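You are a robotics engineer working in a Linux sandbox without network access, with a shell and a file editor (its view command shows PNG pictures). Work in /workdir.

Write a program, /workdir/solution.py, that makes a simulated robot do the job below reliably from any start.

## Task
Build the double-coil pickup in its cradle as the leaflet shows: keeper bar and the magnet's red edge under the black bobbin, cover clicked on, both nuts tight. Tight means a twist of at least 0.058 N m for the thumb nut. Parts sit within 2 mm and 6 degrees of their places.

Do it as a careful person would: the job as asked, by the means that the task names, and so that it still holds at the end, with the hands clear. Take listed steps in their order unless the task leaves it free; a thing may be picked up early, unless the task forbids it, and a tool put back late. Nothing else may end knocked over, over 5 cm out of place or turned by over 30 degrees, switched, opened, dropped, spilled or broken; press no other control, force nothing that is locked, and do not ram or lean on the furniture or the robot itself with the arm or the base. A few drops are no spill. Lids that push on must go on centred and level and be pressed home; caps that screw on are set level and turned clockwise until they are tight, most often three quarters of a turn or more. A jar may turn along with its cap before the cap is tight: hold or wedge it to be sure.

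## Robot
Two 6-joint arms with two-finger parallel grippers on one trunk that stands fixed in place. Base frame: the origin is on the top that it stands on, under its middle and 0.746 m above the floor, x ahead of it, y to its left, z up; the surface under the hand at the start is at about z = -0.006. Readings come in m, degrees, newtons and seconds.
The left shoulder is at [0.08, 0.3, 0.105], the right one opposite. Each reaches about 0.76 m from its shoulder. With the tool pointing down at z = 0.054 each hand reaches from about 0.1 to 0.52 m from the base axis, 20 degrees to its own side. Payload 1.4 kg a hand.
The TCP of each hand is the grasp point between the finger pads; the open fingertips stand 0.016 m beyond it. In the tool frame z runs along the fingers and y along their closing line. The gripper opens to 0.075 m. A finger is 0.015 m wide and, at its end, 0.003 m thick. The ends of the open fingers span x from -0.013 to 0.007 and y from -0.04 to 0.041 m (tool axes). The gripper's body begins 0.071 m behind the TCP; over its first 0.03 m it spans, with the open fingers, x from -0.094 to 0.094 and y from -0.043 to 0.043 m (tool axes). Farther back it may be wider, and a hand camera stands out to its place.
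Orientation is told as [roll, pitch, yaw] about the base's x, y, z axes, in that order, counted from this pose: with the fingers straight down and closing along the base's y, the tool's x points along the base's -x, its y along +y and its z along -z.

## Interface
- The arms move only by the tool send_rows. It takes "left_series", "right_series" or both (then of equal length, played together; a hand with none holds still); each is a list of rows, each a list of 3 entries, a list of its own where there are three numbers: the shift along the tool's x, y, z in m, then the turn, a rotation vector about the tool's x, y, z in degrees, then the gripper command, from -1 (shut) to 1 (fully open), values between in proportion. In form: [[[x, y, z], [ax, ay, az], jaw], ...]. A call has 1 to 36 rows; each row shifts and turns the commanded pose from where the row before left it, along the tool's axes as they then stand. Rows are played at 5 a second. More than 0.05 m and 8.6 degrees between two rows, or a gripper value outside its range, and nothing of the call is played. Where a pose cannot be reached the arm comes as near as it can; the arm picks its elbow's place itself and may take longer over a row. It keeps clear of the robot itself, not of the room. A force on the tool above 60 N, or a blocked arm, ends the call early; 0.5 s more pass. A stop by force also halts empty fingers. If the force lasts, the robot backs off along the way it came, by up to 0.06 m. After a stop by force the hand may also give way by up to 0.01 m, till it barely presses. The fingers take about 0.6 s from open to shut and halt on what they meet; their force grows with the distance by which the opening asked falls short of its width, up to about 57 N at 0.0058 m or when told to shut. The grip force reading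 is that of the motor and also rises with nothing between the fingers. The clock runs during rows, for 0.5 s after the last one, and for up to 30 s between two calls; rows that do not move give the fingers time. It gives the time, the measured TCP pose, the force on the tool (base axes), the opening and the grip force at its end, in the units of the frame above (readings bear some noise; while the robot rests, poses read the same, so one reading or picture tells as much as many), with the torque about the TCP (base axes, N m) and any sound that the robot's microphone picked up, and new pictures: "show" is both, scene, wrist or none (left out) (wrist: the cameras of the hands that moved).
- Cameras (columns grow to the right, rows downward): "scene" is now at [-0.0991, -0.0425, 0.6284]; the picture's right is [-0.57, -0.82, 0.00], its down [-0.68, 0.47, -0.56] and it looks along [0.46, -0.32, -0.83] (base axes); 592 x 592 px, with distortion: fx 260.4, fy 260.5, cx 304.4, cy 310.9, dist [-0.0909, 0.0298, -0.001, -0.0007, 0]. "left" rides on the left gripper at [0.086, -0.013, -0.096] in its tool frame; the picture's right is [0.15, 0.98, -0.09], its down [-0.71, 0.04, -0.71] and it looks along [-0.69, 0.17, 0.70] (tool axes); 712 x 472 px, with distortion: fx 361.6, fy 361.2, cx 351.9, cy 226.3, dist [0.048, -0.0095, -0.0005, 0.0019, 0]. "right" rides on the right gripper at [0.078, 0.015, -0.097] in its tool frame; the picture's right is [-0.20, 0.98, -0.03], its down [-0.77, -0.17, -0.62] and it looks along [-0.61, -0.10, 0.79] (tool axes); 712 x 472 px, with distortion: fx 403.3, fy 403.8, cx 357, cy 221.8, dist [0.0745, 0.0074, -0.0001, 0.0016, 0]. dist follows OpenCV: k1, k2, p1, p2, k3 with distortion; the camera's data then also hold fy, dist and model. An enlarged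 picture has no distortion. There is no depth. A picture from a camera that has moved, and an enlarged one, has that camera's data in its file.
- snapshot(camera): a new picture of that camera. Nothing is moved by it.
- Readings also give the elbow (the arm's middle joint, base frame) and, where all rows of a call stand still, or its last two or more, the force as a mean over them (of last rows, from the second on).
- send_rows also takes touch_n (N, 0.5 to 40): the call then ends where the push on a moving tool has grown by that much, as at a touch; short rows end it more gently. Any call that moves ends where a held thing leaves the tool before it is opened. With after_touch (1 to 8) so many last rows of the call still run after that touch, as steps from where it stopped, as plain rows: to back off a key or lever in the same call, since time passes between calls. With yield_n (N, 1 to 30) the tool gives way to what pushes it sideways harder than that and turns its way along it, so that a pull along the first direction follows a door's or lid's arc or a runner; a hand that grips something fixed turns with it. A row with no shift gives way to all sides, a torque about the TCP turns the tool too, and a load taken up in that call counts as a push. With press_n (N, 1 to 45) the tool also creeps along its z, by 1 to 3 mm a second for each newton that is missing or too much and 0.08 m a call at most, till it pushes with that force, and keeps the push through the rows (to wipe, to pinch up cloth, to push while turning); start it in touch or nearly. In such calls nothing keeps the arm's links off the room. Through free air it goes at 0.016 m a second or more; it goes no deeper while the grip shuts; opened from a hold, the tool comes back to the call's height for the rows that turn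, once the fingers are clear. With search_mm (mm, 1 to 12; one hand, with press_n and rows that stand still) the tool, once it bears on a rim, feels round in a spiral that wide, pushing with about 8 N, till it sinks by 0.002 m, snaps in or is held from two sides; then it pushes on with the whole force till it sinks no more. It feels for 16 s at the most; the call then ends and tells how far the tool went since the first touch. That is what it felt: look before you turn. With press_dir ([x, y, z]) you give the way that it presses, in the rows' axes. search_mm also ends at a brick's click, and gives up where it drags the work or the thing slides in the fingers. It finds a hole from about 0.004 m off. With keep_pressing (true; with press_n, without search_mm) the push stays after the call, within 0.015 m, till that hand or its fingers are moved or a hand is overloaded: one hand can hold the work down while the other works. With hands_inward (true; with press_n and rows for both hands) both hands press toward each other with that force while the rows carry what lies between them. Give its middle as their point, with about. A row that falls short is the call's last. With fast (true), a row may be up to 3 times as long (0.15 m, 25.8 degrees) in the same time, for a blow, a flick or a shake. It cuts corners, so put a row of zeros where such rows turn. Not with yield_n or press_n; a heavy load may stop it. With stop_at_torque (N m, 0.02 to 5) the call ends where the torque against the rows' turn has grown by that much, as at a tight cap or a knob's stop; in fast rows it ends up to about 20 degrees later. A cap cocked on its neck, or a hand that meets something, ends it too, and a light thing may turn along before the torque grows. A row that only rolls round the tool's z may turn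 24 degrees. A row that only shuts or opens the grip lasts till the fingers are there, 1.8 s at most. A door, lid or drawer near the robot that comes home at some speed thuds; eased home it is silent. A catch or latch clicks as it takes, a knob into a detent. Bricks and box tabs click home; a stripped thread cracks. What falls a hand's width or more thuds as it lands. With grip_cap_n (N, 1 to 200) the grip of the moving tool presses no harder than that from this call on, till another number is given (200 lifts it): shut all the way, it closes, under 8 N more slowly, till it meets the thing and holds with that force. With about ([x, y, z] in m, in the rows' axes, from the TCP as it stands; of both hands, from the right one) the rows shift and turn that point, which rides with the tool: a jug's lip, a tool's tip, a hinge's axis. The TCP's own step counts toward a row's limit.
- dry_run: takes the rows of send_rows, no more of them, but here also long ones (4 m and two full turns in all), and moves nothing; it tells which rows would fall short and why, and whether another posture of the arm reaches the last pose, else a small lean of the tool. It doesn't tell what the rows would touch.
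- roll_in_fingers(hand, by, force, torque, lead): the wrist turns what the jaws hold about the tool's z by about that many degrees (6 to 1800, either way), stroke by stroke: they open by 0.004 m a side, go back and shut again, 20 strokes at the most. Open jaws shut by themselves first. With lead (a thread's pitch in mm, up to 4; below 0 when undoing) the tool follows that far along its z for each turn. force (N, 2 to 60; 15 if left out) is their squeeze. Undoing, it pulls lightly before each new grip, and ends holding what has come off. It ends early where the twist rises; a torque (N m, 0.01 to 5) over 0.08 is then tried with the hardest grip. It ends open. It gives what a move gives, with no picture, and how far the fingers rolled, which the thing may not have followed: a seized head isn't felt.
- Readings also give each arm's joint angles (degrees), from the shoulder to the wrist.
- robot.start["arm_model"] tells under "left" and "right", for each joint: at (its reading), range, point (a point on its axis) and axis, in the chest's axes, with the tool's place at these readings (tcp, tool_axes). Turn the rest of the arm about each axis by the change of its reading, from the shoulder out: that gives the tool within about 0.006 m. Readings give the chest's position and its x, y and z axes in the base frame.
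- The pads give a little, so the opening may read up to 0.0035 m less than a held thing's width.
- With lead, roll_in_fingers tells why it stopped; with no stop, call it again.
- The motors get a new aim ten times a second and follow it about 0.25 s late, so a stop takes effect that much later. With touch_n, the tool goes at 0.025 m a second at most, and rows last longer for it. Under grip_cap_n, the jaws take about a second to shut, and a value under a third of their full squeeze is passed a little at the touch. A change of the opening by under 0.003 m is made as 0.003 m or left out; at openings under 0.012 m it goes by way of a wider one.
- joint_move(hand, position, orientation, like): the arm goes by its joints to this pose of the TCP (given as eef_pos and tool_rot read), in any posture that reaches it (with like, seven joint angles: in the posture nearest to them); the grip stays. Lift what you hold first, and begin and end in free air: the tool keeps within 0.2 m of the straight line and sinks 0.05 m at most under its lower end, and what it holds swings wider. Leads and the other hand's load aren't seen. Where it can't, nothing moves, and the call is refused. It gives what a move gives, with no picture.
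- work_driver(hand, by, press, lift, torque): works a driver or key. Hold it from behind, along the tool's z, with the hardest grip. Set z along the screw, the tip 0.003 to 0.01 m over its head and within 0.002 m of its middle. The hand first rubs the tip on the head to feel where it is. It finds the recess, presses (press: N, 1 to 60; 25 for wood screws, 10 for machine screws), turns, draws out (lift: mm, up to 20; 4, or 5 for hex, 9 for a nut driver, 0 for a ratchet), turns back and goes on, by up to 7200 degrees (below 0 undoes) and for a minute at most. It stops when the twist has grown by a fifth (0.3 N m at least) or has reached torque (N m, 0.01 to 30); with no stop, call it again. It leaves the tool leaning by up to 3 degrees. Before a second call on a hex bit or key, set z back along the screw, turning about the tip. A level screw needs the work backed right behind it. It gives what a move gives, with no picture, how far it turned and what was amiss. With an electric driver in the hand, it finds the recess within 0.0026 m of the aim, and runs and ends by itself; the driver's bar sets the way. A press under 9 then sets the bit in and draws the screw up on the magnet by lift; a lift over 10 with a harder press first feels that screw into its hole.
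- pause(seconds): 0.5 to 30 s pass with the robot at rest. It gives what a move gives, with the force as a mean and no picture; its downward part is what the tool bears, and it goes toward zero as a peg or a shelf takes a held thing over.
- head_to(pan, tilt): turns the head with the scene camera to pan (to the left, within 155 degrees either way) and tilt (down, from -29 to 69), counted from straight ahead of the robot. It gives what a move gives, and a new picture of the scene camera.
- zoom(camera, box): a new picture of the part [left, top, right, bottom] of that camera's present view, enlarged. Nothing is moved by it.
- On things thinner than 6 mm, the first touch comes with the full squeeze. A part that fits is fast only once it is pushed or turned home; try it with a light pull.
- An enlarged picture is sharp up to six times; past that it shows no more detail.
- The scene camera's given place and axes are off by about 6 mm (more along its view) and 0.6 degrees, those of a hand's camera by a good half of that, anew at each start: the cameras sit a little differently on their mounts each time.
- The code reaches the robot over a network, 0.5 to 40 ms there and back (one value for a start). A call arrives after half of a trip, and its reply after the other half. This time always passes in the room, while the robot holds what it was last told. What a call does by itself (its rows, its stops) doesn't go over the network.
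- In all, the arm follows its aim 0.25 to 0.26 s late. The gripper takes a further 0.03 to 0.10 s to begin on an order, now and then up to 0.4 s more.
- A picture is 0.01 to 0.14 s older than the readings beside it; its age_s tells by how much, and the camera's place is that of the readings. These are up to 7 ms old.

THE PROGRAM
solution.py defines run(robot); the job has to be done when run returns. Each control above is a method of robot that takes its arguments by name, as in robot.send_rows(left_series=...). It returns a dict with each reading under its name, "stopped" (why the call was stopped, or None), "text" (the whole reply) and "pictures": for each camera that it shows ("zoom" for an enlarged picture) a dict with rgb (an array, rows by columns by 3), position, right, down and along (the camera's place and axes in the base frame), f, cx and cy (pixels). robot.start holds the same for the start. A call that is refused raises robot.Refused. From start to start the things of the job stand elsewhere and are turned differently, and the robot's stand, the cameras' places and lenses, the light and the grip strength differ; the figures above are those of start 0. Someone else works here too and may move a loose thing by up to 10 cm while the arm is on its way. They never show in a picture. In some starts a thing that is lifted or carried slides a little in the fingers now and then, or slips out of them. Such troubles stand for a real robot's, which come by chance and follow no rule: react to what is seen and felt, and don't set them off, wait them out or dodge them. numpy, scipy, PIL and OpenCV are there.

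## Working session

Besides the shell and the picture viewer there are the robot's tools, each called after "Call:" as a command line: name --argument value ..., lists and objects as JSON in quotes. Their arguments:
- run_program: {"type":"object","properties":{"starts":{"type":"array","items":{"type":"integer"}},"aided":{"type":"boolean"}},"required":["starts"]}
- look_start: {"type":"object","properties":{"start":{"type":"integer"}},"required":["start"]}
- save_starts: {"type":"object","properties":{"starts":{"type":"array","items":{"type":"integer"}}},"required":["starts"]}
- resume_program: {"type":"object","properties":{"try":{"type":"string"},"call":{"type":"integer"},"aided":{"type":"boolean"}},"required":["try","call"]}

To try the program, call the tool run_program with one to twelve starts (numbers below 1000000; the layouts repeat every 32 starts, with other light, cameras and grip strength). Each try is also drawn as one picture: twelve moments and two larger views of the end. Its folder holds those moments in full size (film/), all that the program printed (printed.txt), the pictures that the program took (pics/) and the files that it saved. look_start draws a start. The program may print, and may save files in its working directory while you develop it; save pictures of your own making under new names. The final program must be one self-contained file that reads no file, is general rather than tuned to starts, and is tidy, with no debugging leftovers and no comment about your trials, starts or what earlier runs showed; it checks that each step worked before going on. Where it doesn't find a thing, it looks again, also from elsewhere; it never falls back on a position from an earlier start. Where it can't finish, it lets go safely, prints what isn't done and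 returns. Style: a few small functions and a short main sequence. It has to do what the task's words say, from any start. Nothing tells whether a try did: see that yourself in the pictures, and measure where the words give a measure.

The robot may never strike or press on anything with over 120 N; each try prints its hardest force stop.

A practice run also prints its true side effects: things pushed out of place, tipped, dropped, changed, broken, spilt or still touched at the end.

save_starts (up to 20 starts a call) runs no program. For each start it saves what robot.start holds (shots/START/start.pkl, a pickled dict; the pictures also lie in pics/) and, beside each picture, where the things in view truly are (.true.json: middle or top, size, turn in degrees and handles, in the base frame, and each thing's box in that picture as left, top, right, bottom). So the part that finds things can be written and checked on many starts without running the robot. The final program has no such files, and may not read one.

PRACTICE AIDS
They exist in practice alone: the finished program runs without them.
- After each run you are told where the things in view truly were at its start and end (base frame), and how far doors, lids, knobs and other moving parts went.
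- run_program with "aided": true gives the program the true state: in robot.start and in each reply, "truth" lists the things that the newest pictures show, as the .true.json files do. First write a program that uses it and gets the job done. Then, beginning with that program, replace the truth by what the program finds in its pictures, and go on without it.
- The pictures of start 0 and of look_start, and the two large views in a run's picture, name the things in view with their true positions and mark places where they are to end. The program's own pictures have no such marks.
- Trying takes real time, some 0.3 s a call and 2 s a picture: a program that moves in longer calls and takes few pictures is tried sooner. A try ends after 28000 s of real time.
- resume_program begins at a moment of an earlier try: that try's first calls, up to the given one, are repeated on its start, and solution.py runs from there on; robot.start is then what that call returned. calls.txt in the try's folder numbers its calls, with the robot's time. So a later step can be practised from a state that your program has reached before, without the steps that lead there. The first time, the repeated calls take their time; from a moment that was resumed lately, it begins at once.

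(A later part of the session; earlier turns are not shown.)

```bash
cd /workdir && cat src/f_bench.py src/g_job.py
```

```text
# ---------------------------------------------------------------- what stands where

class Bench:
    """The cradle's pose, the fixed things round it, and the poses of the loose and the seated parts."""

    def __init__(self, cradle, facing):
        self.cradle, self.facing, self.neighbours = cradle, facing, []
        self.loose, self.seated, self.mistaken, self.colours = {}, {}, {}, {}

    def spot(self, x=0.0, y=0.0, z=0.0, yaw=0.0):
        """A pose given at nominal size in the cradle's frame."""
        return self.cradle @ shift(*np.array([x, y, z]) * Shape.scale) @ turn(z=yaw)

    def find_neighbours(self, view, robot_base):
        table = self.spot(z=TABLE)
        board, scale = best_size(view, NEXT_BOARD, table @ shift(-590), [1.5, 1.5, 0.1, 0.01, 0.01, 0.1])
        leaflet = locate(view, LEAFLET_CORNER, table @ shift(-210, 160), [55, 22, 0.1, 0.1, 0.1, 6], 3, 3000)
        DBG.log('neighbours', board.share, scale, leaflet.share, six_of(inv(table) @ leaflet.T))  #D
        self.neighbours = [(NEXT_BOARD.resized(scale), board.T), (LEAFLET, leaflet.T), (BIN, table),
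                           (LEAFLET, table @ shift(-817, 150)), (ROBOT_FEET, robot_base)]

    def built(self):
        return Group([(BASE, np.eye(4))] + [(part.shape, inv(self.cradle) @ T) for part, T in self.seated.items()])

    def solids(self, but=None):
        parts = [(part.shape, T) for part, T in {**self.loose, **self.seated}.items() if part is not but]
        return Group([(TABLE_TOP, self.spot(z=TABLE)), (WORK_BOARD, self.cradle)] + self.neighbours + parts)

    def follow_board(self, view):
        """Note where the work board stands now, with all that is on it."""
        spread = [3, 3, 0.01, 0.001, 0.001, 2]
        fit = locate(view, WORK_BOARD, self.cradle, spread)
        if fit.share < 0.5:
            leads = scan(view, CRADLE, [turn(z=yaw) for yaw in range(-135, -44, 5)], self.cradle[2, 3])
            fit = best([fit] + [locate(view, WORK_BOARD, T, spread) for T in leads[:4]])
        change = six_of(inv(self.cradle) @ fit.T) * [1, 1, 0, 0, 0, 1]
        DBG.log('board now', fit.share, change)  #D
        if fit.share > 0.4 and norm(change) > 1:
            way = self.cradle @ offset(change) @ inv(self.cradle)
            for parts in (self.loose, self.seated):
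                parts.update({part: way @ T for part, T in parts.items() if not self.beyond_board(T)})
            self.cradle = way @ self.cradle

    def beyond_board(self, T):
        return norm(np.maximum(np.abs((inv(self.cradle) @ T)[:2, 3]) / Shape.scale - (280, 100), 0))

    def on_rest(self, part, T, camera):
        rests = [self.spot(x, y, RESTS) for x, y in part.rests]
        apart = [norm(gap(rest, along_sight(T, camera, rest[2, 3]))[:3]) for rest in rests]
        return tilt_of(T) < 5 and min(apart, default=99) < 3 + part.size[0] / 8

    def resting(self, part, T, camera):
        """Pose T, slid along a camera's line of sight as far down as the part can lie in full view."""
        if self.on_rest(part, T, camera):
            return along_sight(T, camera, self.spot(z=RESTS)[2, 3])
        solids = self.solids(part)
        for height in np.arange(T[2, 3] - 25, T[2, 3] + 45, 0.5):
            points = part.shape.points(along_sight(T, camera, height))[::2]
            if solids.clearance(points).min() > -2 and solids.hides(points, camera[:3, 3], -2).mean() < 0.25:
                return along_sight(T, camera, height + 1.75)
        return T

    def colour(self, view, part, T):
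        """The colour along the part's nearest edge, or the magnet's red one, balanced by the board's wood."""
        length, width, height = np.array(part.size) * Shape.scale
        lines = [carry(T, np.linspace((-0.3 * length, y, z), (0.3 * length, y, z), 15))
                 for y in (width / 2 - 1.4, 1.4 - width / 2) for z in (height - 0.6, 0.6)]
        line = lines[0] if part is BAR_MAGNET else min(lines, key=lambda points: norm(points[7] - view.camera[:3, 3]))
        board = carry(self.spot(z=BOARD), [(x, y, 0) for x in range(-255, 256, 10) for y in range(-85, 86, 10)])
        board = board[view.sees(board) & ~self.solids().hides(board + [0, 0, 2], view.camera[:3, 3], 1)]
        wood = np.median(sample(view.rgb, view.project(board)), axis=0) if len(board) > 12 else WOOD
        rgb = np.median(sample(view.rgb, view.project(line)), axis=0) * WOOD / np.maximum(wood, 1)
        return cv2.cvtColor(np.float32([[rgb / max(255, rgb.max())]]), cv2.COLOR_RGB2Lab)[0, 0]

    def identify(self, view, part, guess, reach):
        """The part's pose near a guess, and which way round it is."""
        def twin(T):
            return T @ part.middle @ turn(*part.twin) @ inv(part.middle)

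        def evidence(fit):
            return (fit.share - 0.35) * fit.count * (1 + part.tint(*self.colour(view, part, fit.T)))

        if part.twin is None:
            return outline(view, part, guess, reach)
        fit = best(outline(view, part, T, reach) for T in (guess, twin(guess)))
        other = refine(view, part.shape, twin(fit.T), [0.5, 0.5, 0.5, 0.2, 0.2, 0.2])
        DBG.log('twins', part.name, *[x for f in (fit, other) for x in (int(tilt_of(f.T)), f.share, f.count, evidence(f))])  #D
        return max(fit, other, key=evidence)

    def leads(self, view, part):
        """Likely poses of a part in an overhead view: on the rests, level elsewhere, then on its side or tipped."""
        yield from (self.spot(x, y, RESTS, yaw) for yaw in (0, -12, 12, -24, 24) for x, y in part.rests)
        yaws = [turn(z=yaw) for yaw in range(0, 180, 6)]
        level = yaws[:1] if part.round else yaws
        tips = [turn(*carry(turn(z=yaw_of(self.cradle) + way), (20, 0, 0))) for way in range(0, 360, 90)]
        on_side = [yaw @ turn(x=face) for face in part.faces[1:2] for yaw in yaws]
        for k, attitudes in enumerate(filter(None, (level, on_side, [tip @ yaw for tip in tips for yaw in level]))):
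            if (part.shape, k) not in view.leads:
                view.leads[part.shape, k] = scan(view, part.shape, [T @ inv(part.middle) for T in attitudes],
                                                 (self.spot(z=BOARD) @ part.middle)[2, 3])
            yield from view.leads[part.shape, k][:14]

    def search(self, view, part):
        """Look for a part all over an overhead view, and note where it lies."""
        others = [T for other, T in {**self.loose, **self.seated}.items() if other.shape is part.shape or other.round]
        taken = [(T @ part.middle)[:3, 3] for T in others + self.mistaken.get(part, [])]
        fits = [Fit(None, 0.55)]
        k = -1  #D
        for lead in self.leads(view, part):
            k += 1  #D
            rough = locate(view, part.shape, lead, [3, 3, 2, 3, 3, 4], 1)
            if rough.share > 0.4 and (part is BAR_MAGNET or part.tint(*self.colour(view, part, rough.T))):
                fit = self.identify(view, part, rough.T, 2)
                apart = [norm(along_sight(fit.T @ part.middle, view.camera, at[2])[:3, 3] - at) for at in taken]
                DBG.log('  lead', k, rough.share, fit.share, fit.count, six_of(inv(self.cradle) @ fit.T).round(), self.colour(view, part, fit.T).round())  #D
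                if part.tint(*self.colour(view, part, fit.T)) and min(apart, default=99) > 7:
                    on_rest = fit.share > 0.6 and self.on_rest(part, fit.T, view.camera)
                    fits.append(replace(fit, share=fit.share + 0.2 * on_rest - self.beyond_board(fit.T) / 2000))
                    if fits[-1].share > 0.8:
                        break
        if best(fits).T is not None:
            self.colours[part] = self.colour(view, part, best(fits).T)
            self.loose[part] = self.resting(part, best(fits).T, view.camera)
            DBG.log('FOUND', part.name, k, np.array([f.share for f in fits[1:]]), six_of(inv(self.cradle) @ self.loose[part]).round(), self.colour(view, part, self.loose[part]).round())  #D

    def tell_bars_apart(self):
        """Of the two like bars, the yellower one is the maple spacer."""
        if self.colours[KEEPER][2] > self.colours[SPACER][2]:
            self.loose[KEEPER], self.loose[SPACER] = self.loose[SPACER], self.loose[KEEPER]

    def doubt(self, part):
        self.mistaken.setdefault(part, []).append(self.loose.pop(part))

    def free_spots(self, part):
        """Poses on the board or the table with flat, free room for the part and the fingers."""
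        solids, radius = self.solids(part), part.size[0] / 2 + 8
        disc = np.array([(x, y, 0) for x in np.linspace(-1, 1, 21) for y in np.linspace(-1, 1, 21)])
        disc = disc[norm(disc) <= 1]
        spots = [self.spot(x, y, BOARD if y > -100 else TABLE) for x in range(-220, 221, 20) for y in range(-220, 61, 20)]
        return [T for T in spots if solids.clearance(carry(T, disc * (radius + 12) + [0, 0, 4])).min() > 3
                and solids.clearance(carry(T, disc * radius - [0, 0, 1])).max() < 0]


# ---------------------------------------------------------------- ways to take a part

class Hold:
    """One arm's grip on a part: `pose` is the hand's in the part's frame."""

    def __init__(self, bench, arm, part, attitude):
        self.bench, self.arm, self.part, self.solids = bench, arm, part, bench.solids(part)
        points = part.shape.points(inv(part.middle @ attitude))
        _, y, z = points[np.abs(points[:, 0]) < (9 if part.round else 5)].T
        top = min(z[side * y > np.max(side * y) - 0.15].max() for side in BOTH)
        self.square = attitude[2, 2] > 0.999 and (part.round or abs(attitude[1, 1]) > 0.999)
        tips = (part.hold - part.size[2] / 2) * Shape.scale if self.square else top - 7.5
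        self.pose = part.middle @ attitude @ shift(z=tips)
        self.slack = max(0.0, top - min(3.4, part.size[2] - 0.8) - tips)
        self.width, self.spare = np.ptp(y), 10.0
        self.seat = self.way_to_fit() if self.square and arm.side == "right" else None

    def cost(self, T):
        """How awkward the hold is for the arm with the part at T."""
        hand = T @ self.pose
        lean = tilt_of(hand) / (39 if self.arm.side == "right" else 28)
        if lean > 1 or not 100 < self.arm.distance(hand) < 600:
            return np.inf
        room = self.solids.clearance(carry(hand, Fingers.BULK)).min()
        angles = self.arm.posture(hand, 6) if room > 5 else None
        if angles is None or self.arm.posture(hand @ shift(z=22), 3) is None:
            return np.inf
        return 1 + 0.5 * lean ** 2 + (angles[5] / 250) ** 2 + 4 / room + (self.arm.side == "left")

    def adapt(self, T):
        """Shift the grip, and narrow the opening, till the fingers have room; tells at what cost."""
        if self.cost(T) == np.inf:
            return np.inf
        options = [(0.1 * z + 0.1 * abs(x) + (10 - spare) ** 2 / 20, x, z, spare) for spare in (10, 7, 4)
                   for x in ((0,) if self.part.round else (0, -3, 3)) for z in np.linspace(0, self.slack, 5)]
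        for extra, x, z, spare in sorted(options):
            skin = Fingers(min(WIDE_OPEN, self.width + spare)).skin
            if self.solids.clearance(carry(T @ self.pose @ shift(x, 0, z), skin)).min() > -0.3:
                cost = self.cost(T) + extra
                self.pose, self.spare = self.pose @ shift(x, 0, z), spare
                return cost
        return np.inf

    def above(self, T, opening, least):
        """The hand's pose on its way down to the part, as low as fingers so wide open have room."""
        hands = [T @ self.pose @ shift(z=z) for z in range(least, 60, 3)]
        skin = Fingers(opening).skin
        return next((hand for hand in hands if self.solids.clearance(carry(hand, skin)).min() > 4), hands[-1])

    def way_to_fit(self):
        """The part's frame on the cradle if it can be fitted with this hold, else None."""
        for yaw in (90,) if self.part.round else (self.bench.facing, self.bench.facing + 180):
            turned = wrap(yaw - yaw_of(self.pose))
            seat = self.bench.spot(*self.part.at, yaw=turned)
            if (self.part is not BAR_MAGNET or abs(turned) < 90) and self.arm.posture(seat @ self.pose, 6) is not None:
                return seat
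        return None


def holds_of(bench, arms, part):
    across = [turn(x=-face) @ lean for face in part.faces
              for lean in [turn(y=angle) for angle in (0, -18, 18, -36, 36)] + [turn(x=14), turn(x=-14)]]
    by_the_ends = [turn(x=-angle) @ turn(z=90) for angle in range(0, max(part.faces) + 1, 18)]
    all_round = [turn(z=angle) for angle in (30, 60, 120, 150) if part.round]
    holds = [Hold(bench, arm, part, attitude @ turn(z=way))
             for arm in arms for attitude in across + by_the_ends + all_round for way in (0, 180)]
    return [hold for hold in holds if hold.width < WIDE_OPEN - 1.5]


def lay_downs(part, spot):
    """Pairs of the pose in which the part is let go on a spot, and the one into which it falls."""
    def on_spot(yaw, roll):
        T = turn(z=yaw) @ turn(x=roll) @ inv(part.middle)
        return spot @ shift(z=-part.shape.points(T)[:, 2].min()) @ T

    return [(on_spot(yaw, face + short), on_spot(yaw, face)) for yaw in range(0, 360, 30) for face in part.faces
            for short in (0, 18) if face + short <= max(part.faces)]


def plan(bench, arms, part, tried):
    """The next hold, and where to lay the part down with it if it has to be turned or handed on first."""
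    T, holds = bench.loose[part], holds_of(bench, arms, part)
    first = np.array([hold.adapt(T) + 1.5 * tried[k] for k, hold in enumerate(holds)])
    left = np.array([np.inf if hold.seat is None else 0.0 for hold in holds])
    if np.min(first + left) < np.min(first) + 2.5:
        return holds, np.argmin(first + left), None
    start = holds[np.argmin(first)].arm
    spots = sorted(bench.free_spots(part), key=lambda spot: abs(arms[0].distance(spot) - 300)
                   + 2 * max(0, start.distance(spot) - 380) + 0.2 * norm(gap(spot, T)[:3]))
    for spot in spots[:12:4] if np.isfinite(first).any() else []:
        pairs, remaining = lay_downs(part, spot), left
        put, take = (np.array([[hold.cost(pair[k]) for hold in holds] for pair in pairs]) for k in (0, 1))
        for _ in range(3):
            onward = put + np.min(take + remaining, axis=1, keepdims=True)
            remaining = np.minimum(remaining, onward.min(axis=0))
        k = np.argmin(first + onward.min(axis=0))
        if np.isfinite(first[k] + onward[:, k].min()):
            return holds, k, pairs[np.argmin(onward[:, k])]
    return holds, None, None




# ---------------------------------------------------------------- getting about

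class Worker:
    """Moves the arms about the bench, finds the parts and takes them."""

    PARKING = {"right": (-124, 400, 130), "left": (25, 210, 130)}

    def __init__(self, robot):
        self.robot = robot
        self.right, self.left = self.arms = Arm(robot, "right"), Arm(robot, "left")
        self.bench = self.robot_base = self.busy = self.hold = self.held = None

    def park(self, arm):
        end = arm.around(*(-85, 230, 130) if self.hold and arm is self.right else self.PARKING[arm.side])
        drawn = arm.around(arm.bearing(arm.hand), 230, 130)
        stops = [*(self.route(arm, drawn) if self.bench else [drawn]), arm.drawn_in(end, 230), end]
        arm.go(*map(arm.within_reach, stops))
        self.busy = None

    def route(self, arm, target):
        """Stops that lead up and over everything, with the arm drawn in where something tall is in the way."""
        def stops(distance):
            tops = [arm.drawn_in(shift(z=max(0.0, clear - T[2, 3])) @ T, distance) for T in ends]
            return [arm.within_reach(T) for T in (ends[0], *tops, ends[1])]

        def room(stops):
            bulk = [carry(arm.truly(aim, angles, arm.errors), Fingers.BULK) for angles, aim in arm.way_to(stops)]
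            return min(8.0, round(self.bench.solids().clearance(np.vstack(bulk)).min()))

        clear, ends = self.bench.spot(z=SCREW_TOP)[2, 3] + 28, [arm.hand @ shift(z=10), target]
        return max(map(stops, (np.inf, 300, 230, 180) if self.busy else (230, 180)), key=room)

    def travel(self, arm, target, run_in=20.0):
        """Cross over to the target, and come in along the fingers."""
        if self.busy not in (arm, None):
            self.park(self.busy)
        stops, self.busy = self.route(arm, target @ shift(z=run_in)), arm
        arm.go(*stops)
        arm.run_in(target)

    def survey(self):
        """The whole table, by the head's camera."""
        if self.busy:
            self.park(self.busy)
        plain = self.robot.snapshot(camera="scene")["pictures"]["scene"]
        whole = View(plain)
        boxes = [frame(plain, whole.camera, box(shift(x, y), 280, 250), 6)
                 for x in (130, 400) for y in (-600, -360, -120, 120)]
        tiles = [View(self.robot.zoom(camera="scene", box=corners)["pictures"]["zoom"]) for corners in boxes]
        return overhead([whole] + tiles, (-40, -730), (570, 290))

    def aligned(self, view):
        view.blockers = [(arm.bulk(), np.eye(4), 0) for arm in self.arms]
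        view.move(self.robot_base)
        self.bench.follow_board(view)
        if not self.bench.neighbours:
            self.bench.find_neighbours(view, self.robot_base)
        view.blockers += [(shape, T, -4) for shape, T in self.bench.neighbours if shape in (LEAFLET, ROBOT_FEET)]
        return view

    def look_round(self):
        """Overhead views of the table: by the head's camera, then by the hand's from several places."""
        yield self.aligned(self.survey())
        arm = self.right
        for x, y in ((x, y) for y in (-30, -170) for x in (0, 140, 280, -140, -280)):
            place = self.bench.spot(x, y, 65)
            self.travel(arm, arm.around(arm.bearing(place), np.clip(arm.distance(place), 160, 400), place[2, 3]), 5)
            close, middle = arm.look(box(arm.hand, 400, 400), 1), arm.hand[:2, 3]
            view = overhead([close], middle - 170, middle + 170)
            view.blockers = close.blockers + [(shape, T, 0) for shape, T in self.bench.neighbours[1:]]
            yield view

    def calibrate(self, arm):
        """Learn the arm's errors by looking at the cradle from several postures."""
        side = self.bench.spot(z=PLATE, yaw=self.bench.facing)
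        ahead = shift(*side[:3, 3]) @ turn(z=arm.bearing(side))
        across = ahead @ turn(z=-72 if self.bench.facing else 72)
        self.travel(arm, arm.drawn_in(ahead @ shift(z=70), 380))
        arm.learn_fingers()
        arm.learn_errors(self.bench.cradle)
        for stop in (across @ shift(-15, 0, 50), across @ shift(-100, 0, 55), ahead @ shift(50, 0, 70) @ turn(x=18),
                     ahead @ shift(-30, 0, 45) @ turn(-15, -15), side @ shift(-90, 0, 55), side @ shift(-10, 0, 35)):
            stop = arm.drawn_in(stop, 380)
            room = self.bench.solids().clearance(carry(stop, Fingers.BULK)).min()
            if arm.distance(stop) > 110 and arm.posture(stop) is not None and room > 10:
                arm.go(stop)
                arm.learn_errors(self.bench.cradle)
        if len(arm.sights) < 3:
            raise Trouble("the hand's camera does not make out the cradle")

    def feel_scale(self):
        """Touch the base plate: its true distance from the camera tells the size of all things."""
        arm, bench = self.right, self.bench
        arm.open_to(30)
        arm.go(bench.spot(z=PLATE + 30, yaw=bench.facing))
        arm.run_in(bench.spot(z=PLATE + 7, yaw=bench.facing))
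        arm.learn_errors(bench.cradle)
        if not arm.sink(bench.spot(z=PLATE - 8, yaw=bench.facing), TOUCH + 2):
            arm.learn_errors(bench.cradle, touching=True)
        arm.camera = turn(*arm.errors[13:16]) @ arm.camera
        arm.errors[13:16] = 0
        arm.go(arm.hand @ shift(z=30))

    def get_ready(self):
        """Find the cradle, learn the right arm's errors on it, and note where the parts lie."""
        for arm in self.arms:
            self.park(arm)
        for pan in (-20, -35, -5):
            self.robot.head_to(pan=pan, tilt=58)
            view = self.survey()
            fit, scale = find_cradle(view)
            DBG.log('cradle', fit.share, scale, six_of(fit.T)); DBG.keep('scene', view)  #D
            if fit.share > 0.4:
                break
        else:
            raise Trouble("the cradle is not to be seen")
        facing = 180 * (abs(wrap(yaw_of(fit.T) + 180 - self.right.bearing(fit.T))) < 106)
        self.bench, Shape.scale = Bench(shift(*fit.T[:3, 3]) @ turn(z=yaw_of(fit.T)), facing), scale
        self.bench.find_neighbours(view, np.eye(4))
        self.calibrate(self.right)
        self.feel_scale()
        guess = shift(*gap(view.camera, fit.T)[:3] * (Shape.scale / scale - 1)) @ fit.T
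        fit = locate(view, WORK_BOARD, guess, [2, 2, 2, 0.3, 0.3, 0.5])
        self.robot_base, self.bench.neighbours = self.bench.cradle @ inv(fit.T), []
        DBG.log('board', fit.share, six_of(self.robot_base))  #D
        view = self.aligned(view)
        view.blockers = view.blockers[2:]
        for part in PARTS:
            self.bench.search(view, part)
        DBG.pic('parts', view, [(p.shape, T) for p, T in self.bench.loose.items()] + [(WORK_BOARD, self.bench.cradle)])  #D
        for bar in {KEEPER, SPACER} - set(self.bench.loose):
            self.find(bar)
        self.bench.tell_bars_apart()

    def find(self, part):
        for view in self.look_round():
            self.bench.search(view, part)
            if part not in self.bench.loose and self.bench.mistaken.pop(part, None):
                self.bench.search(view, part)
            DBG.pic('find', view, [(p.shape, T) for p, T in self.bench.loose.items()]); DBG.keep('find', view, bench=DBG.bench(self.bench))  #D
            if part in self.bench.loose:
                return
        raise Trouble("the " + part.name + " is not to be seen")

    def hover(self, hold):
        """Look at the part from close by. True if it lies as expected."""
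        arm, part, bench = hold.arm, hold.part, self.bench
        expected = bench.loose[part]
        if not arm.sights:
            self.calibrate(arm)
        arm.trim, arm.jaw = np.zeros(6), WIDE_OPEN
        self.travel(arm, hold.above(expected, WIDE_OPEN, 24))
        view = arm.look(part.corners(expected, 18), 5)
        fit = bench.identify(view, part, expected, 4)
        if fit.share < 0.55:
            fit = best([fit, bench.identify(view, part, expected, 10)])
        change = gap(expected @ part.middle, fit.T @ part.middle)
        DBG.log('hover', part.name, fit.share, change.round(1), 'tilt', tilt_of(fit.T)); DBG.pic('hover', view, [(part.shape, fit.T)], '%.2f' % fit.share); DBG.keep('hover', view, guess=expected, part=part.name, bench=DBG.bench(bench))  #D
        if fit.share < 0.45:
            bench.doubt(part)
            return False
        alike = norm(change[:3]) < 12 and norm(change[3:5] if part.round else change[3:]) < 8
        bench.loose[part] = along_sight(fit.T, view.camera, expected[2, 3]) if alike and part.round else fit.T
        return alike

    def measure(self, arm, part, guess):
        view = arm.look(part.corners(guess, 6), 5)
        slant = 0.3 if abs(guess[2, 2]) > 0.999 else 1.5
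        fit = locate(view, part.shape, guess, [1.5, 1.5, 1.5, slant, slant, 1])
        DBG.log('measure', part.name, fit.share, six_of(inv(guess) @ fit.T), 'z', (inv(self.bench.cradle) @ fit.T)[2, 3] / Shape.scale); DBG.pic('measure', view, [(part.shape, fit.T)], '%.2f' % fit.share); DBG.keep('measure', view, guess=guess, part=part.name, fit=fit.T)  #D
        if fit.share < 0.35:
            raise Trouble("the " + part.name + " has moved")
        return along_sight(fit.T, view.camera, guess[2, 3]) if part.round else fit.T

    def pick(self, hold):
        """Grip the part. A small one's height is felt, since a picture tells it poorly."""
        arm, part, T = hold.arm, hold.part, self.bench.loose[hold.part]
        arm.jaw = min(WIDE_OPEN, hold.width + 30)
        arm.run_in(hold.above(T, arm.jaw, 8))
        T = self.measure(arm, part, T)
        arm.open_to(hold.width + hold.spare)
        if part.round and hold.square and T[2, 2] > 0.99:
            if not arm.sink(T @ hold.pose @ shift(z=-25), step=2.5):
                arm.trim[2] -= np.clip(hold.solids.clearance(carry(arm.hand, Fingers(arm.jaw).skin)).min(), -3, 3)
            DBG.log('ground', arm.trim[2], arm.push)  #D
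            arm.go(T @ hold.pose @ shift(z=4), stride=8)
            T = self.measure(arm, part, T)
        grasp = T @ hold.pose
        arm.sink(grasp, step=3)
        arm.settle(grasp, 1.0, 0.8)
        for attempt in range(5):
            if attempt:
                arm.open_to(hold.width + hold.spare)
                arm.nudge([0, 0, np.clip(gap(arm.hand, grasp)[2], -2, 2), 0, 0, 0])
            arm.grip(25)
            miss = six_of(inv(grasp) @ arm.hand)
            DBG.log('gripped', arm.opening, hold.width, miss, arm.push)  #D
            if abs(miss[2]) < (0.6 if hold.square and part.floor - part.hold > part.entry - 3 else 1.5):
                break
        if not -3 < arm.opening - hold.width < 1.2:
            raise Trouble("the fingers missed the " + part.name)
        del self.bench.loose[part]
        self.hold, self.held = hold, inv(hold.pose @ offset(miss * [1, 0, 1, 0, 1, 0]))

    def release(self, arm):
        self.hold = None
        arm.open_to(arm.opening + 8)
        arm.go(arm.within_reach(arm.hand @ shift(z=20)), stride=8)

    def lay_down(self, let_go, resting):
        arm, part = self.hold.arm, self.hold.part
        hand = let_go @ inv(self.held)
        self.travel(arm, shift(z=12) @ hand, 10)
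        arm.sink(shift(z=-8) @ hand, step=2)
        DBG.log('laid', gap(hand, arm.hand).round(1), arm.push)  #D
        self.bench.loose[part] = resting
        self.release(arm)

    def fetch(self, part, tried):
        """Take the part in a hold that can fit it, laying it down and taking it anew where needed."""
        for _ in range(12):
            if part not in self.bench.loose:
                self.find(part)
            holds, k, lay_down = plan(self.bench, self.arms, part, tried)
            if k is None:
                self.bench.doubt(part)
                continue
            DBG.log('PLAN', part.name, k, holds[k].arm.side, six_of(holds[k].pose).round(), 'spare', holds[k].spare, 'lean', tilt_of(self.bench.loose[part] @ holds[k].pose), lay_down and six_of(inv(self.bench.cradle) @ lay_down[0]).round())  #D
            tried[k] += 0.2
            if self.hover(holds[k]):
                tried[k] += 0.8
                self.pick(holds[k])
                tried.clear()
                if lay_down is None:
                    return
                self.lay_down(*lay_down)
        raise Trouble("the " + part.name + " cannot be taken")
```

```bash
cd /workdir && cat src/b_shapes.py src/b_things.py src/c_vision.py
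```

```text
# ---------------------------------------------------------------- edge models

class Prism:
    """An upright prism over a rectangle with round corners; without height, a mark on a face."""

    def __init__(self, length, width, radius, low, high, x=0.0, y=0.0, rims=(0, 1), bevel=0.0):
        self.low, self.high, self.rims, self.bevel = low, high, rims, bevel
        self.middle, self.radius = np.array([x, y]), radius
        self.core = np.array([length / 2 - radius, width / 2 - radius])
        angles = np.radians(np.add.outer([0, 90, 180, 270], np.linspace(0.01, 89.99, 9))).ravel()
        self.outward = np.c_[np.cos(angles), np.sin(angles)]
        self.outline = self.middle + np.sign(self.outward) * self.core + radius * self.outward

    def rim(self, top, spacing):
        """Rows of point, direction, the two adjoining faces' normals and the bevel along one rim."""
        loop = np.vstack([self.outline, self.outline[:1]])
        normals = np.vstack([self.outward, self.outward[:1]])
        run = np.r_[0, np.cumsum(norm(np.diff(loop, axis=0)))]
        count = max(10, int(run[-1] / spacing))
        at = (np.arange(count) + 0.5) * run[-1] / count
        x, y, nx, ny = (np.interp(at, run, column) for column in np.c_[loop, normals].T)
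        zero, z, up = 0 * x, self.high if top else self.low, 1 if top else -1
        side = float(self.high > self.low)
        return np.c_[x, y, zero + z, -ny, nx, zero, zero, zero, zero + up, nx * side, ny * side, zero,
                     zero + self.bevel]

    def flanks(self, eye, spacing):
        """Rows of point and direction along the two upright lines that bound it for an eye."""
        toward, rays = self.middle - eye[:2], self.outline - eye[:2]
        bearing = np.arctan2(rays @ [-toward[1], toward[0]], rays @ toward)
        count = int((self.high - self.low) / spacing) if np.ptp(bearing) < 3 else 0
        heights = self.low + (np.arange(count) + 0.5) * (self.high - self.low) / max(count, 1)
        ends = self.outline[[bearing.argmin(), bearing.argmax()]]
        return np.array([[*xy, z, 0, 0, 1] for xy in ends for z in heights]).reshape(-1, 6)

    def planes(self):
        angles = np.radians(np.arange(0, 360, 22.5 if self.radius > 1 else 90))
        n = np.c_[np.cos(angles), np.sin(angles)]
        sides = np.c_[n, 0 * angles, n @ self.middle + np.abs(n) @ self.core + self.radius]
        return np.vstack([sides, [0, 0, 1, self.high], [0, 0, -1, -self.low]])


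def rod(diameter, low, high, x=0.0, y=0.0, **details):
    return Prism(diameter, diameter, diameter / 2, low, high, x, y, **details)


def spot(diameter, z, x=0.0, y=0.0, top=1):
    return rod(diameter, z, z, x, y, rims=(top,))


def hull(points):
    return np.unique(ConvexHull(points).equations.round(6), axis=0) * [1, 1, 1, -1]


def hidden_by(planes, points, eye, margin):
    """Which points a convex body, grown by a margin, hides from an eye."""
    outside = points @ planes[:, :3].T - planes[:, 3] - margin
    rate = (eye - points) @ planes[:, :3].T + 1e-12
    cross = -outside / rate
    enter = np.where(rate < 0, cross, 0).max(axis=1)
    leave = np.where(rate > 0, cross, 1).min(axis=1)
    return np.maximum(enter, 0) < np.minimum(leave, 1)


class Solid:
    """Convex bodies, each given by its planes."""

    scale = 1.0

    def __init__(self, bodies):
        self.bodies = bodies

    def hides(self, points, eye, margin):
        return np.any([hidden_by(body, points / self.scale, eye / self.scale, margin) for body in self.bodies], axis=0)

    def clearance(self, points):
        """About how far each point is outside; below zero, how far inside."""
        return np.min([np.max(points @ b[:, :3].T - b[:, 3] * self.scale, axis=-1) for b in self.bodies], axis=0)


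class Shape(Solid):
    """Prisms and marks that make up one thing. All things of the job share one measured scale."""

    def __init__(self, prisms, spacing=1.5):
        self.spacing = spacing
        self.solids = [p for p in prisms if p.high > p.low]
        self.rims = np.vstack([p.rim(top, spacing) for p in prisms for top in p.rims])
        super().__init__([p.planes() for p in self.solids])

    def resized(self, scale):
        other = copy.copy(self)
        other.scale = scale
        return other

    def points(self, T):
        return carry(T, self.rims[:, :3] * self.scale)

    def edges(self, eye):
        """Points and directions of the edges that an eye sees, all in the thing's own frame."""
        rays = eye / self.scale - self.rims[:, :3]
        face, side, bevel = self.rims[:, 6:9], self.rims[:, 9:12], self.rims[:, 12:]
        on_face, on_side = (np.sum(rays * n, 1, keepdims=True) for n in (face, side))
        crest = np.where((on_face > 0) & (on_side > 0), face + side, np.abs(on_side) * face + np.abs(on_face) * side)
        inset = bevel * (crest / (norm(crest)[:, None] + 1e-9) - face - side)
        rims = np.c_[self.rims[:, :6], inset][np.maximum(on_face, on_side)[:, 0] > 0]
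        flanks = np.vstack([p.flanks(eye / self.scale, self.spacing * 0.6) for p in self.solids])
        rows = np.vstack([rims, np.c_[flanks, 0 * flanks[:, :3]]])
        rows = rows[~self.hides(rows[:, :3] * self.scale, eye, -0.25)]
        return (rows[:, :3] + rows[:, 6:]) * self.scale, rows[:, 3:6]


class Group:
    """Several things, each with its pose, seen as one."""

    def __init__(self, members):
        self.members = members

    def hides(self, points, eye, margin):
        return np.any([shape.hides(carry(inv(T), points), carry(inv(T), eye), margin) for shape, T in self.members], 0)

    def clearance(self, points):
        return np.min([shape.clearance(carry(inv(T), points)) for shape, T in self.members], axis=0)

    def edges(self, eye):
        rows = []
        for shape, T in self.members:
            points, directions = shape.edges(carry(inv(T), eye))
            rows.append(np.c_[carry(T, points), directions @ T[:3, :3].T])
        rows = np.vstack(rows)
        return np.hsplit(rows[~self.hides(rows[:, :3], eye, -0.25)], 2)


class Fingers(Solid):
    """The gripper in the hand's frame: origin between the fingertips, z up, x away from the camera."""

    SECTIONS = ((0, -6, 6, 2.8), (25, -6, 25, 7.2), (48, -6, 44, 16.5), (75, -8, 85, 28))
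    UNSEEN_TIP = 1.45
    BULK = np.array([(x, part * y, z) for part in np.linspace(-1, 1, 9) for x, y, z in (
        (95, 45, 87), (42, 45, 87), (-10, 45, 87), (-95, 25, 90), (-105, 25, 130), (115, 35, 180), (90, 35, 260))])

    def __init__(self, opening):
        self.half = opening / 2
        rings = np.array([[(x, self.half + y, z + self.UNSEEN_TIP) for x in (front, back) for y in (0, thickness)]
                          for z, front, back, thickness in self.SECTIONS])
        chunks = [rings[i:i + 2].reshape(-1, 3) * [1, side, 1] for side in (-1, 1) for i in range(3)]
        chunks.append(np.array([(x, y, z) for x in (-12, 95) for y in (-50, 50) for z in (87, 130)]))
        super().__init__([hull(chunk) for chunk in chunks])
        ridges = np.vstack([np.linspace(a, b, 6).reshape(-1, 3) for a, b in zip(rings, rings[1:])])
        self.skin = np.vstack([ridges * [1, side, 1] for side in (-1, 1)]) - [0, 0, self.UNSEEN_TIP]

    def edges(self, eye):
        outer = [((-6, 3.18, 2), (-6, 6.76, 22), 20), ((-6, 7.35, 26), (-6, 12.24, 38), 10),
                 ((-6, 0.6, 0), (-6, 2.2, 0), 5)]
        inner = [((-4, 0, 0), (3, 0, 0), 8), ((7.33, 0, 2), (22.8, 0, 22), 20)]
        rows = []
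        for side in (-1, 1):
            for a, b, count in outer + (inner if side * eye[1] < self.half - 2 else []):
                a, b = (np.array([a, b]) + [0, self.half - 0.06, self.UNSEEN_TIP]) * [1, side, 1]
                rows.append(np.c_[np.linspace(a, b, count), np.tile((b - a) / norm(b - a), (count, 1))])
        return np.hsplit(np.vstack(rows), 2)


# ---------------------------------------------------------------- the things, at their nominal size

# The cradle's frame: origin on its top, x along it to the robot's right, y away from the robot.
TABLE, BOARD, RESTS, FOOT, PLATE, PIN_TOP, SCREW_TOP = -24.0, -10.0, -3.0, 1.8, 8.8, 18.0, 29.2
PIN_X, PIN_Y, SCREW_X = 22.05, 9.33, 42.62
WOOD = np.array([190, 158, 115])
BOTH = (-1, 1)
BAR_RESTS, RING_REST = ((-130, -60), (-130, -5), (-130, 52)), (142, -42)
STANDS = tuple((240, y) for y in (-66, -22, 22, 66))

BASE_PRISMS = ([Prism(70.65, 39.98, 0.3, 7.3, PLATE, rims=(1,)), Prism(95, 12.7, 0.3, 0, FOOT, rims=(1,))]
               + [rod(3, FOOT, SCREW_TOP, a * SCREW_X, rims=(1,), bevel=0.6) for a in BOTH]
               + [rod(2.3, PLATE, PIN_TOP, a * PIN_X, b * PIN_Y, rims=(1,), bevel=0.6) for a in BOTH for b in BOTH]
               + [Prism(12.7, 6.8, 0.2, 0, 4.2, a * 43.7, b * 10.5, rims=()) for a in BOTH for b in BOTH])
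CRADLE_PRISMS = BASE_PRISMS + [Prism(124.5, 64.4, 2, -9, 0, bevel=1.15)]
BASE, CRADLE = Shape(BASE_PRISMS, 1), Shape(CRADLE_PRISMS)
WORK_BOARD = Shape([Prism(560, 200, 8, TABLE, BOARD, bevel=1.5)] + CRADLE_PRISMS
                   + [Prism(6, 26, 0.3, BOARD, RESTS, x + a * 18, y, rims=()) for x, y in BAR_RESTS for a in BOTH]
                   + [Prism(6.5, 56, 0.3, BOARD, RESTS, RING_REST[0] + a * 41, RING_REST[1], rims=()) for a in BOTH]
                   + [rod(10, BOARD, RESTS, x, y, rims=()) for x, y in STANDS], 4)
NEXT_BOARD = Shape([Prism(560, 200, 8, 0, 14, bevel=1.5)] + [rod(20, 14, 39, x, 40, rims=()) for x in (171, 226)]
                   + [rod(18, 14, 28, x, -46, rims=()) for x in (140, 192, 245)], 4)
LEAFLET_CORNER = Group([(Shape([Prism(330, 200, 0.1, -1, 0, 165, 100, rims=(1,))], 3), turn(x=70))])
LEAFLET = Solid([hull([(x, y, z) for x in (-4, 455) for y, z in ((-4, 0), (100, 290), (210, 0))])])
BIN = Solid([hull(box(shift(480, 260), 400, 280, 0, 130))])
TABLE_TOP = Solid([np.array([[0.0, 0, 1, 0]])])
ROBOT_FEET = Solid([hull(box(shift(60, y), 95, 225, -30, 18)) for y in (-300, 300)]
                   + [hull(box(shift(60, y), 90, 90, 0, 140)) for y in (-300, 300)]
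                   + [hull(box(shift(), 105, 105, -30, 40)), hull(box(shift(), 60, 60, 0, 110))])

BAR = Shape([Prism(62, 5.5, 0.6, 0, 3.2, bevel=0.3)] + [spot(3.35, 3.2, a * PIN_X) for a in BOTH], 0.8)
MAGNET = Shape([Prism(60, 12.05, 0.2, 0, 3.2), Prism(60, 3.1, 0.01, 3.2, 3.2, y=4.48, rims=(1,))], 1)
BOBBIN = Shape(
    [Prism(67.4, 17.8, 8.89, 0, 1.3), Prism(67.4, 17.8, 8.89, 9.7, 11), Prism(65.5, 16, 7.9, 1, 10, rims=())]
    + [spot(3.25, 11 * top, a * PIN_X, top=top) for a in BOTH for top in (0, 1)]
    + [spot(4.65, 11.45, 11 * k - 27.5) for k in range(6)], 1.2)
COVER = Shape([Prism(70.7, 40.05, 2.5, 0, 16.1, bevel=0.15)]
              + [Prism(62.05, 11.95, 5.96, 16.1, 16.1, y=a * 9.3, rims=(1,)) for a in BOTH])
RING = Shape([Prism(100, 50, 3.7, 0, 5, bevel=0.6), Prism(72.6, 42, 2.2, 5, 5, rims=(1,))]
             + [spot(4.25, 5, a * SCREW_X) for a in BOTH])
SLEEVE = Shape([rod(8, 0.4, 14.5), spot(7, 15), spot(3.85, 15), spot(7, 0, top=0), spot(3.85, 0, top=0)], 0.7)
NUT = Shape([rod(12.3, 4, 9.5, rims=(0,)), spot(11.8, 10), spot(3.7, 10), rod(8.5, 0, 4, rims=(0,)),
             spot(3.7, 0, top=0)], 0.7)


@dataclass(eq=False)
class Part:
    name: str
    shape: Shape
    size: tuple
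    tint: Callable              # tells its colour, given in Lab, from that of like things
    at: tuple                   # its place on the cradle
    hold: float                 # the height on it for the fingertips
    entry: float                # the height over the cradle at which it first meets its guides,
    seat: float                 # at which it ends,
    floor: float                # and down to which the fingertips can follow it
    faces: tuple = (0,)         # the turns about its x axis at which it can lie
    twin: tuple = None          # a half turn that leaves its outline the same, but not the part
    pushers: float = None       # the opening at which the fingertips can press on it
    rests: tuple = ()           # the board's rests for parts of its kind

    @property
    def round(self):
        return self.size[0] == self.size[1]

    @property
    def middle(self):
        return shift(z=self.size[2] / 2 * Shape.scale)

    def corners(self, T, margin=0.0):
        length, width, height = np.array(self.size) * Shape.scale
        return box(T, length + 2 * margin, width + 2 * margin, -margin / 2, height + margin / 2)


KEEPER = Part("keeper bar", BAR, (62, 5.5, 3.2), lambda L, a, b: L > 35 and a < 20, (0, PIN_Y),
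              hold=-1.2, entry=PIN_TOP, seat=PLATE, floor=PLATE + 0.6, faces=(0, 90), pushers=0, rests=BAR_RESTS)
SPACER = replace(KEEPER, name="maple spacer", at=(0, -PIN_Y))
BAR_MAGNET = Part("magnet", MAGNET, (60, 12, 3.2), lambda L, a, b: a > 20, (0, 0),
                  hold=-0.3, entry=12, seat=PLATE, floor=11.8, twin=(0, 0, 180), pushers=0, rests=BAR_RESTS)
BLACK_BOBBIN = Part("black bobbin", BOBBIN, (67.4, 17.8, 11), lambda L, a, b: L < 46, (0, PIN_Y),
                    hold=3, entry=PIN_TOP, seat=12, floor=12.5, faces=(0, 90, 180), twin=(0, 180, 0), pushers=0)
CREAM_BOBBIN = replace(BLACK_BOBBIN, name="cream bobbin", tint=lambda L, a, b: L > 52, at=(0, -PIN_Y),
                       hold=7.2, floor=23.4)
PICKUP_COVER = Part("cover", COVER, (70.7, 40, 16.1), lambda L, a, b: a < 15, (0, 0),
                    hold=6, entry=23.4, seat=PLATE, floor=PLATE, pushers=32)
LEFT_SLEEVE = Part("left sleeve", SLEEVE, (8, 8, 15), lambda L, a, b: a > 20, (-SCREW_X, 0),
                   hold=7, entry=SCREW_TOP, seat=FOOT, floor=27, faces=(0, 90), rests=STANDS)
RIGHT_SLEEVE = replace(LEFT_SLEEVE, name="right sleeve", at=(SCREW_X, 0))
MOUNTING_RING = Part("mounting ring", RING, (100, 50, 5), lambda L, a, b: L < 52, (0, 0),
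                     hold=-1.5, entry=SCREW_TOP, seat=16.8, floor=PLATE, pushers=44, rests=(RING_REST,))
LEFT_NUT = Part("left nut", NUT, (12, 12, 10), lambda L, a, b: b > 25 and a < 18, (-SCREW_X, 0),
                hold=4.5, entry=SCREW_TOP, seat=21.8, floor=26, faces=(0, 90, 180), twin=(0, 180, 0), rests=STANDS)
RIGHT_NUT = replace(LEFT_NUT, name="right nut", at=(SCREW_X, 0))
PARTS = [KEEPER, SPACER, BAR_MAGNET, BLACK_BOBBIN, CREAM_BOBBIN, PICKUP_COVER, LEFT_SLEEVE, RIGHT_SLEEVE,
         MOUNTING_RING, LEFT_NUT, RIGHT_NUT]


# ---------------------------------------------------------------- pictures

def sample(image, pixels):
    flat = np.asarray(pixels, np.float32).reshape(-1, 2)
    padded = np.zeros((-(-len(flat) // 1024) * 1024, 2), np.float32)
    padded[:len(flat)] = flat
    values = cv2.remap(image, padded.reshape(-1, 1024, 2), None, cv2.INTER_LINEAR)
    return values.reshape(len(padded), -1)[:len(flat)].reshape(*np.shape(pixels)[:-1], -1)


def doubled(normals):
    """Unit vectors at twice the angle, which are the same for opposite normals."""
    x, y = normals[..., 0], normals[..., 1]
    return np.stack([x * x - y * y, 2 * x * y], axis=-1)


def telling(directions):
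    """Weights of a thing's edge points: ends, corners and holes tell more than its long edges."""
    weights = np.where(np.abs(directions[:, 0]) > 0.99, 1.0, 4.0)
    return weights / weights.sum()


class View:
    """A picture without distortion, its camera's pose, and what is known to stand in its way."""

    def __init__(self, picture):
        self.focal = np.array([picture["f"], picture.get("fy", picture["f"])])
        self.centre = np.array([picture["cx"], picture["cy"]])
        self.rgb = np.ascontiguousarray(picture["rgb"])
        self.size = np.array(self.rgb.shape[1::-1])
        if picture.get("dist") is not None:
            K = np.array([[self.focal[0], 0, self.centre[0]], [0, self.focal[1], self.centre[1]], [0, 0, 1]])
            maps = cv2.initUndistortRectifyMap(K, np.array(picture["dist"]), None, K, self.size, cv2.CV_32FC1)
            self.rgb = cv2.remap(self.rgb, *maps, cv2.INTER_CUBIC, borderMode=cv2.BORDER_REPLICATE)
        axes = Rotation.from_matrix(np.c_[picture["right"], picture["down"], picture["along"]]).as_matrix()
        self.camera = pose(np.array(picture["position"]) * 1000, axes)
        self.blockers, self.leads = [], {}
        self.lab = cv2.cvtColor(cv2.GaussianBlur(self.rgb.astype(np.float32) / 255, (0, 0), 0.7), cv2.COLOR_RGB2Lab)
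        gx, gy = (cv2.Scharr(self.lab, -1, dx, 1 - dx) / 32 for dx in (1, 0))
        xx, xy, yy = (np.sum(a * b, axis=2) for a, b in ((gx, gx), (gx, gy), (gy, gy)))
        floor = 1.2 ** 2 + 0.5 * cv2.GaussianBlur(xx + yy, (0, 0), 2)
        self.fields = {0: np.dstack([xx - yy, 2 * xy]) / (xx + yy + floor)[..., None]}

    def move(self, correction):
        self.camera = correction @ self.camera
        self.blockers = [(shape, correction @ T, margin) for shape, T, margin in self.blockers]

    def field(self, blur):
        """Edge strength as a vector at twice the angle of the edge's normal, spread by a blur."""
        if blur not in self.fields:
            self.fields[blur] = cv2.GaussianBlur(self.fields[0], (0, 0), blur) * np.float32(np.hypot(1, 0.7 * blur))
        return self.fields[blur]

    def project(self, points):
        seen = carry(inv(self.camera), points)
        return seen[..., :2] / np.maximum(seen[..., 2:], 1) * self.focal + self.centre

    def ground(self, pixel, height):
        ray = self.camera[:3, :3] @ np.r_[(pixel - self.centre) / self.focal, 1]
        return self.camera[:3, 3] + ray * (height - self.camera[2, 3]) / ray[2]

    def sees(self, points):
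        pixels = self.project(points)
        free = np.all((pixels > 4) & (pixels < self.size - 5), axis=-1)
        for shape, T, margin in self.blockers:
            back = inv(T)
            free &= ~shape.hides(carry(back, points), carry(back, self.camera[:3, 3]), margin)
        return free

    def edges(self, shape, T):
        points, directions = shape.edges(carry(inv(T), self.camera[:3, 3]))
        free = self.sees(carry(T, points))
        return points[free], directions[free]

    def trace(self, points, directions):
        """Pixels and unit normals of edges given in the camera's reference frame."""
        pixels = self.project(points)
        along = self.project(points + 0.1 * directions) - pixels
        return pixels, along[..., ::-1] * [-1, 1] / (norm(along)[..., None] + 1e-9)

    def match(self, points, directions, blur):
        """How well each edge point lies on a like edge of the picture, from -1 to 1."""
        pixels, normals = self.trace(points, directions)
        return np.einsum("...k,...k", sample(self.field(blur), pixels), doubled(normals))

    def crossings(self, pixels, normals, reach):
        """Where the picture's edges cross each normal: distances and strengths."""
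        steps = np.arange(-reach - 1, reach + 1.01, 0.5)
        line = pixels[:, None] + steps[:, None] * normals[:, None]
        beside = normals[:, None, ::-1] * [-1, 1]
        colours = np.mean([sample(self.lab, line + k * beside) for k in (-1.2, 0, 1.2)], axis=0)
        slope = norm(colours[:, 2:] - colours[:, :-2])
        before, here, after = slope[:, :-2], slope[:, 1:-1], slope[:, 2:]
        peak = (here > before) & (here >= after) & (here > 0.9)
        where = steps[2:-2] + 0.25 * (after - before) / np.maximum(2 * here - before - after, 1e-6)
        return np.where(peak, where, 99), np.where(peak, here, 0)


def explore(view, shape, T, spread, rounds, tries):
    """The best pose near T, found by drawing poses from a cloud that shrinks onto the best ones."""
    mean, cover = np.zeros(6), np.diag(np.square(spread, dtype=float))
    for blur in rounds:
        points, directions = view.edges(shape, T @ offset(mean))
        if len(points) < 8:
            break
        few = RANDOM.permutation(len(points))[:160]
        draws = np.vstack([mean, RANDOM.multivariate_normal(mean, cover, tries)])
        axes = T[:3, :3] @ Rotation.from_rotvec(draws[:, 3:], degrees=True).as_matrix()
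        axes = axes.transpose(0, 2, 1)
        matches = view.match(points[few] @ axes + carry(T, draws[:, None, :3]), directions[few] @ axes, blur)
        score = (matches.mean(1) + matches @ telling(directions[few])) / 2
        best = draws[np.argsort(0.002 * np.sum((draws / spread) ** 2, 1) - score)[:tries // 20]]
        mean = best[:3].mean(0)
        cover = 0.1 * cover + (best - mean).T @ (best - mean) / len(best)
    return T @ offset(mean)


@dataclass
class Fit:
    """A pose, the share of the model's visible edge points that the picture bears out, and their number."""

    T: np.ndarray
    share: float = 0.0
    count: int = 0


def best(fits):
    return max(fits, key=lambda fit: fit.share)


def refine(view, shape, T, spread, expected=None, reaches=(4, 3, 2, 2)):
    """Least squares on the distances to the picture's edges, held to the expected pose by a spread."""
    expected = T if expected is None else expected
    stiffness = np.diag(1 / np.square(spread, dtype=float))
    for reach in reaches:
        points, directions = view.edges(shape, T)
        if len(points) < 8:
            return Fit(T)
        pixels, normals = view.trace(carry(T, points), directions @ T[:3, :3].T)
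        where, strength = view.crossings(pixels, normals, reach)
        J = np.stack([np.sum((view.project(carry(T @ offset(step), points)) - pixels) * normals, 1) / 0.01
                      for step in np.eye(6) * 0.01], axis=1)
        away, step, rows = six_of(inv(expected) @ T), np.zeros(6), np.arange(len(points))
        for width in np.array([0.8, 0.5, 0.35, 0.3]) * reach:
            miss = where - (J @ step)[:, None]
            trust = strength / (strength + 3) / (1 + (miss / width) ** 2) ** 2
            pick = trust.argmax(1)
            weighted = J.T * trust[rows, pick]
            step = np.linalg.solve(weighted @ J + stiffness, weighted @ where[rows, pick] - stiffness @ away)
        T = T @ offset(step)
    near = np.abs(miss[rows, pick]) < 0.9
    alike = view.match(carry(T, points), directions @ T[:3, :3].T, 0) > 0.15
    return Fit(T, telling(directions) @ (near & alike), len(points))


def locate(view, shape, guess, spread, times=3, tries=400):
    """Fit a model that is expected at a pose, give or take a spread of shifts and turns."""
    spread = np.array(spread, float)
    pixels = spread[:3].max() * view.focal[0] / norm(guess[:3, 3] - view.camera[:3, 3])
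    rounds = [blur for blur in (16, 12, 8, 6, 4, 3, 2, 1.5, 1) if blur <= max(3, 0.5 * pixels)]
    return best(refine(view, shape, explore(view, shape, guess, spread, rounds, tries), spread / 2, guess)
                for _ in range(times))


def along_sight(T, camera, height):
    """Pose T, slid along a camera's line of sight to a given height."""
    ray = T[:3, 3] - camera[:3, 3]
    return shift(*ray * (height - T[2, 3]) / ray[2]) @ T


def frame(plain, camera, points, most):
    """The box of a camera's plain picture that holds the given points, enlarged `most` times at most."""
    size = np.array(plain["rgb"].shape[1::-1])
    seen = carry(inv(camera), points)
    rays = np.clip(seen[:, :2] / np.maximum(seen[:, 2:], 1), -1.3, 1.3)
    r2 = np.sum(rays ** 2, axis=1, keepdims=True)
    rays *= 1 + plain["dist"][0] * r2 + plain["dist"][1] * r2 ** 2
    pixels = np.clip(rays * plain["f"] + [plain["cx"], plain["cy"]], 0, size)
    half = size * np.clip(np.max(np.ptp(pixels, axis=0) / size), 1 / most, 1) / 2
    middle = np.clip((pixels.min(0) + pixels.max(0)) / 2, half, size - half)
    return [int(round(v)) for v in np.r_[middle - half, middle + half]]
```

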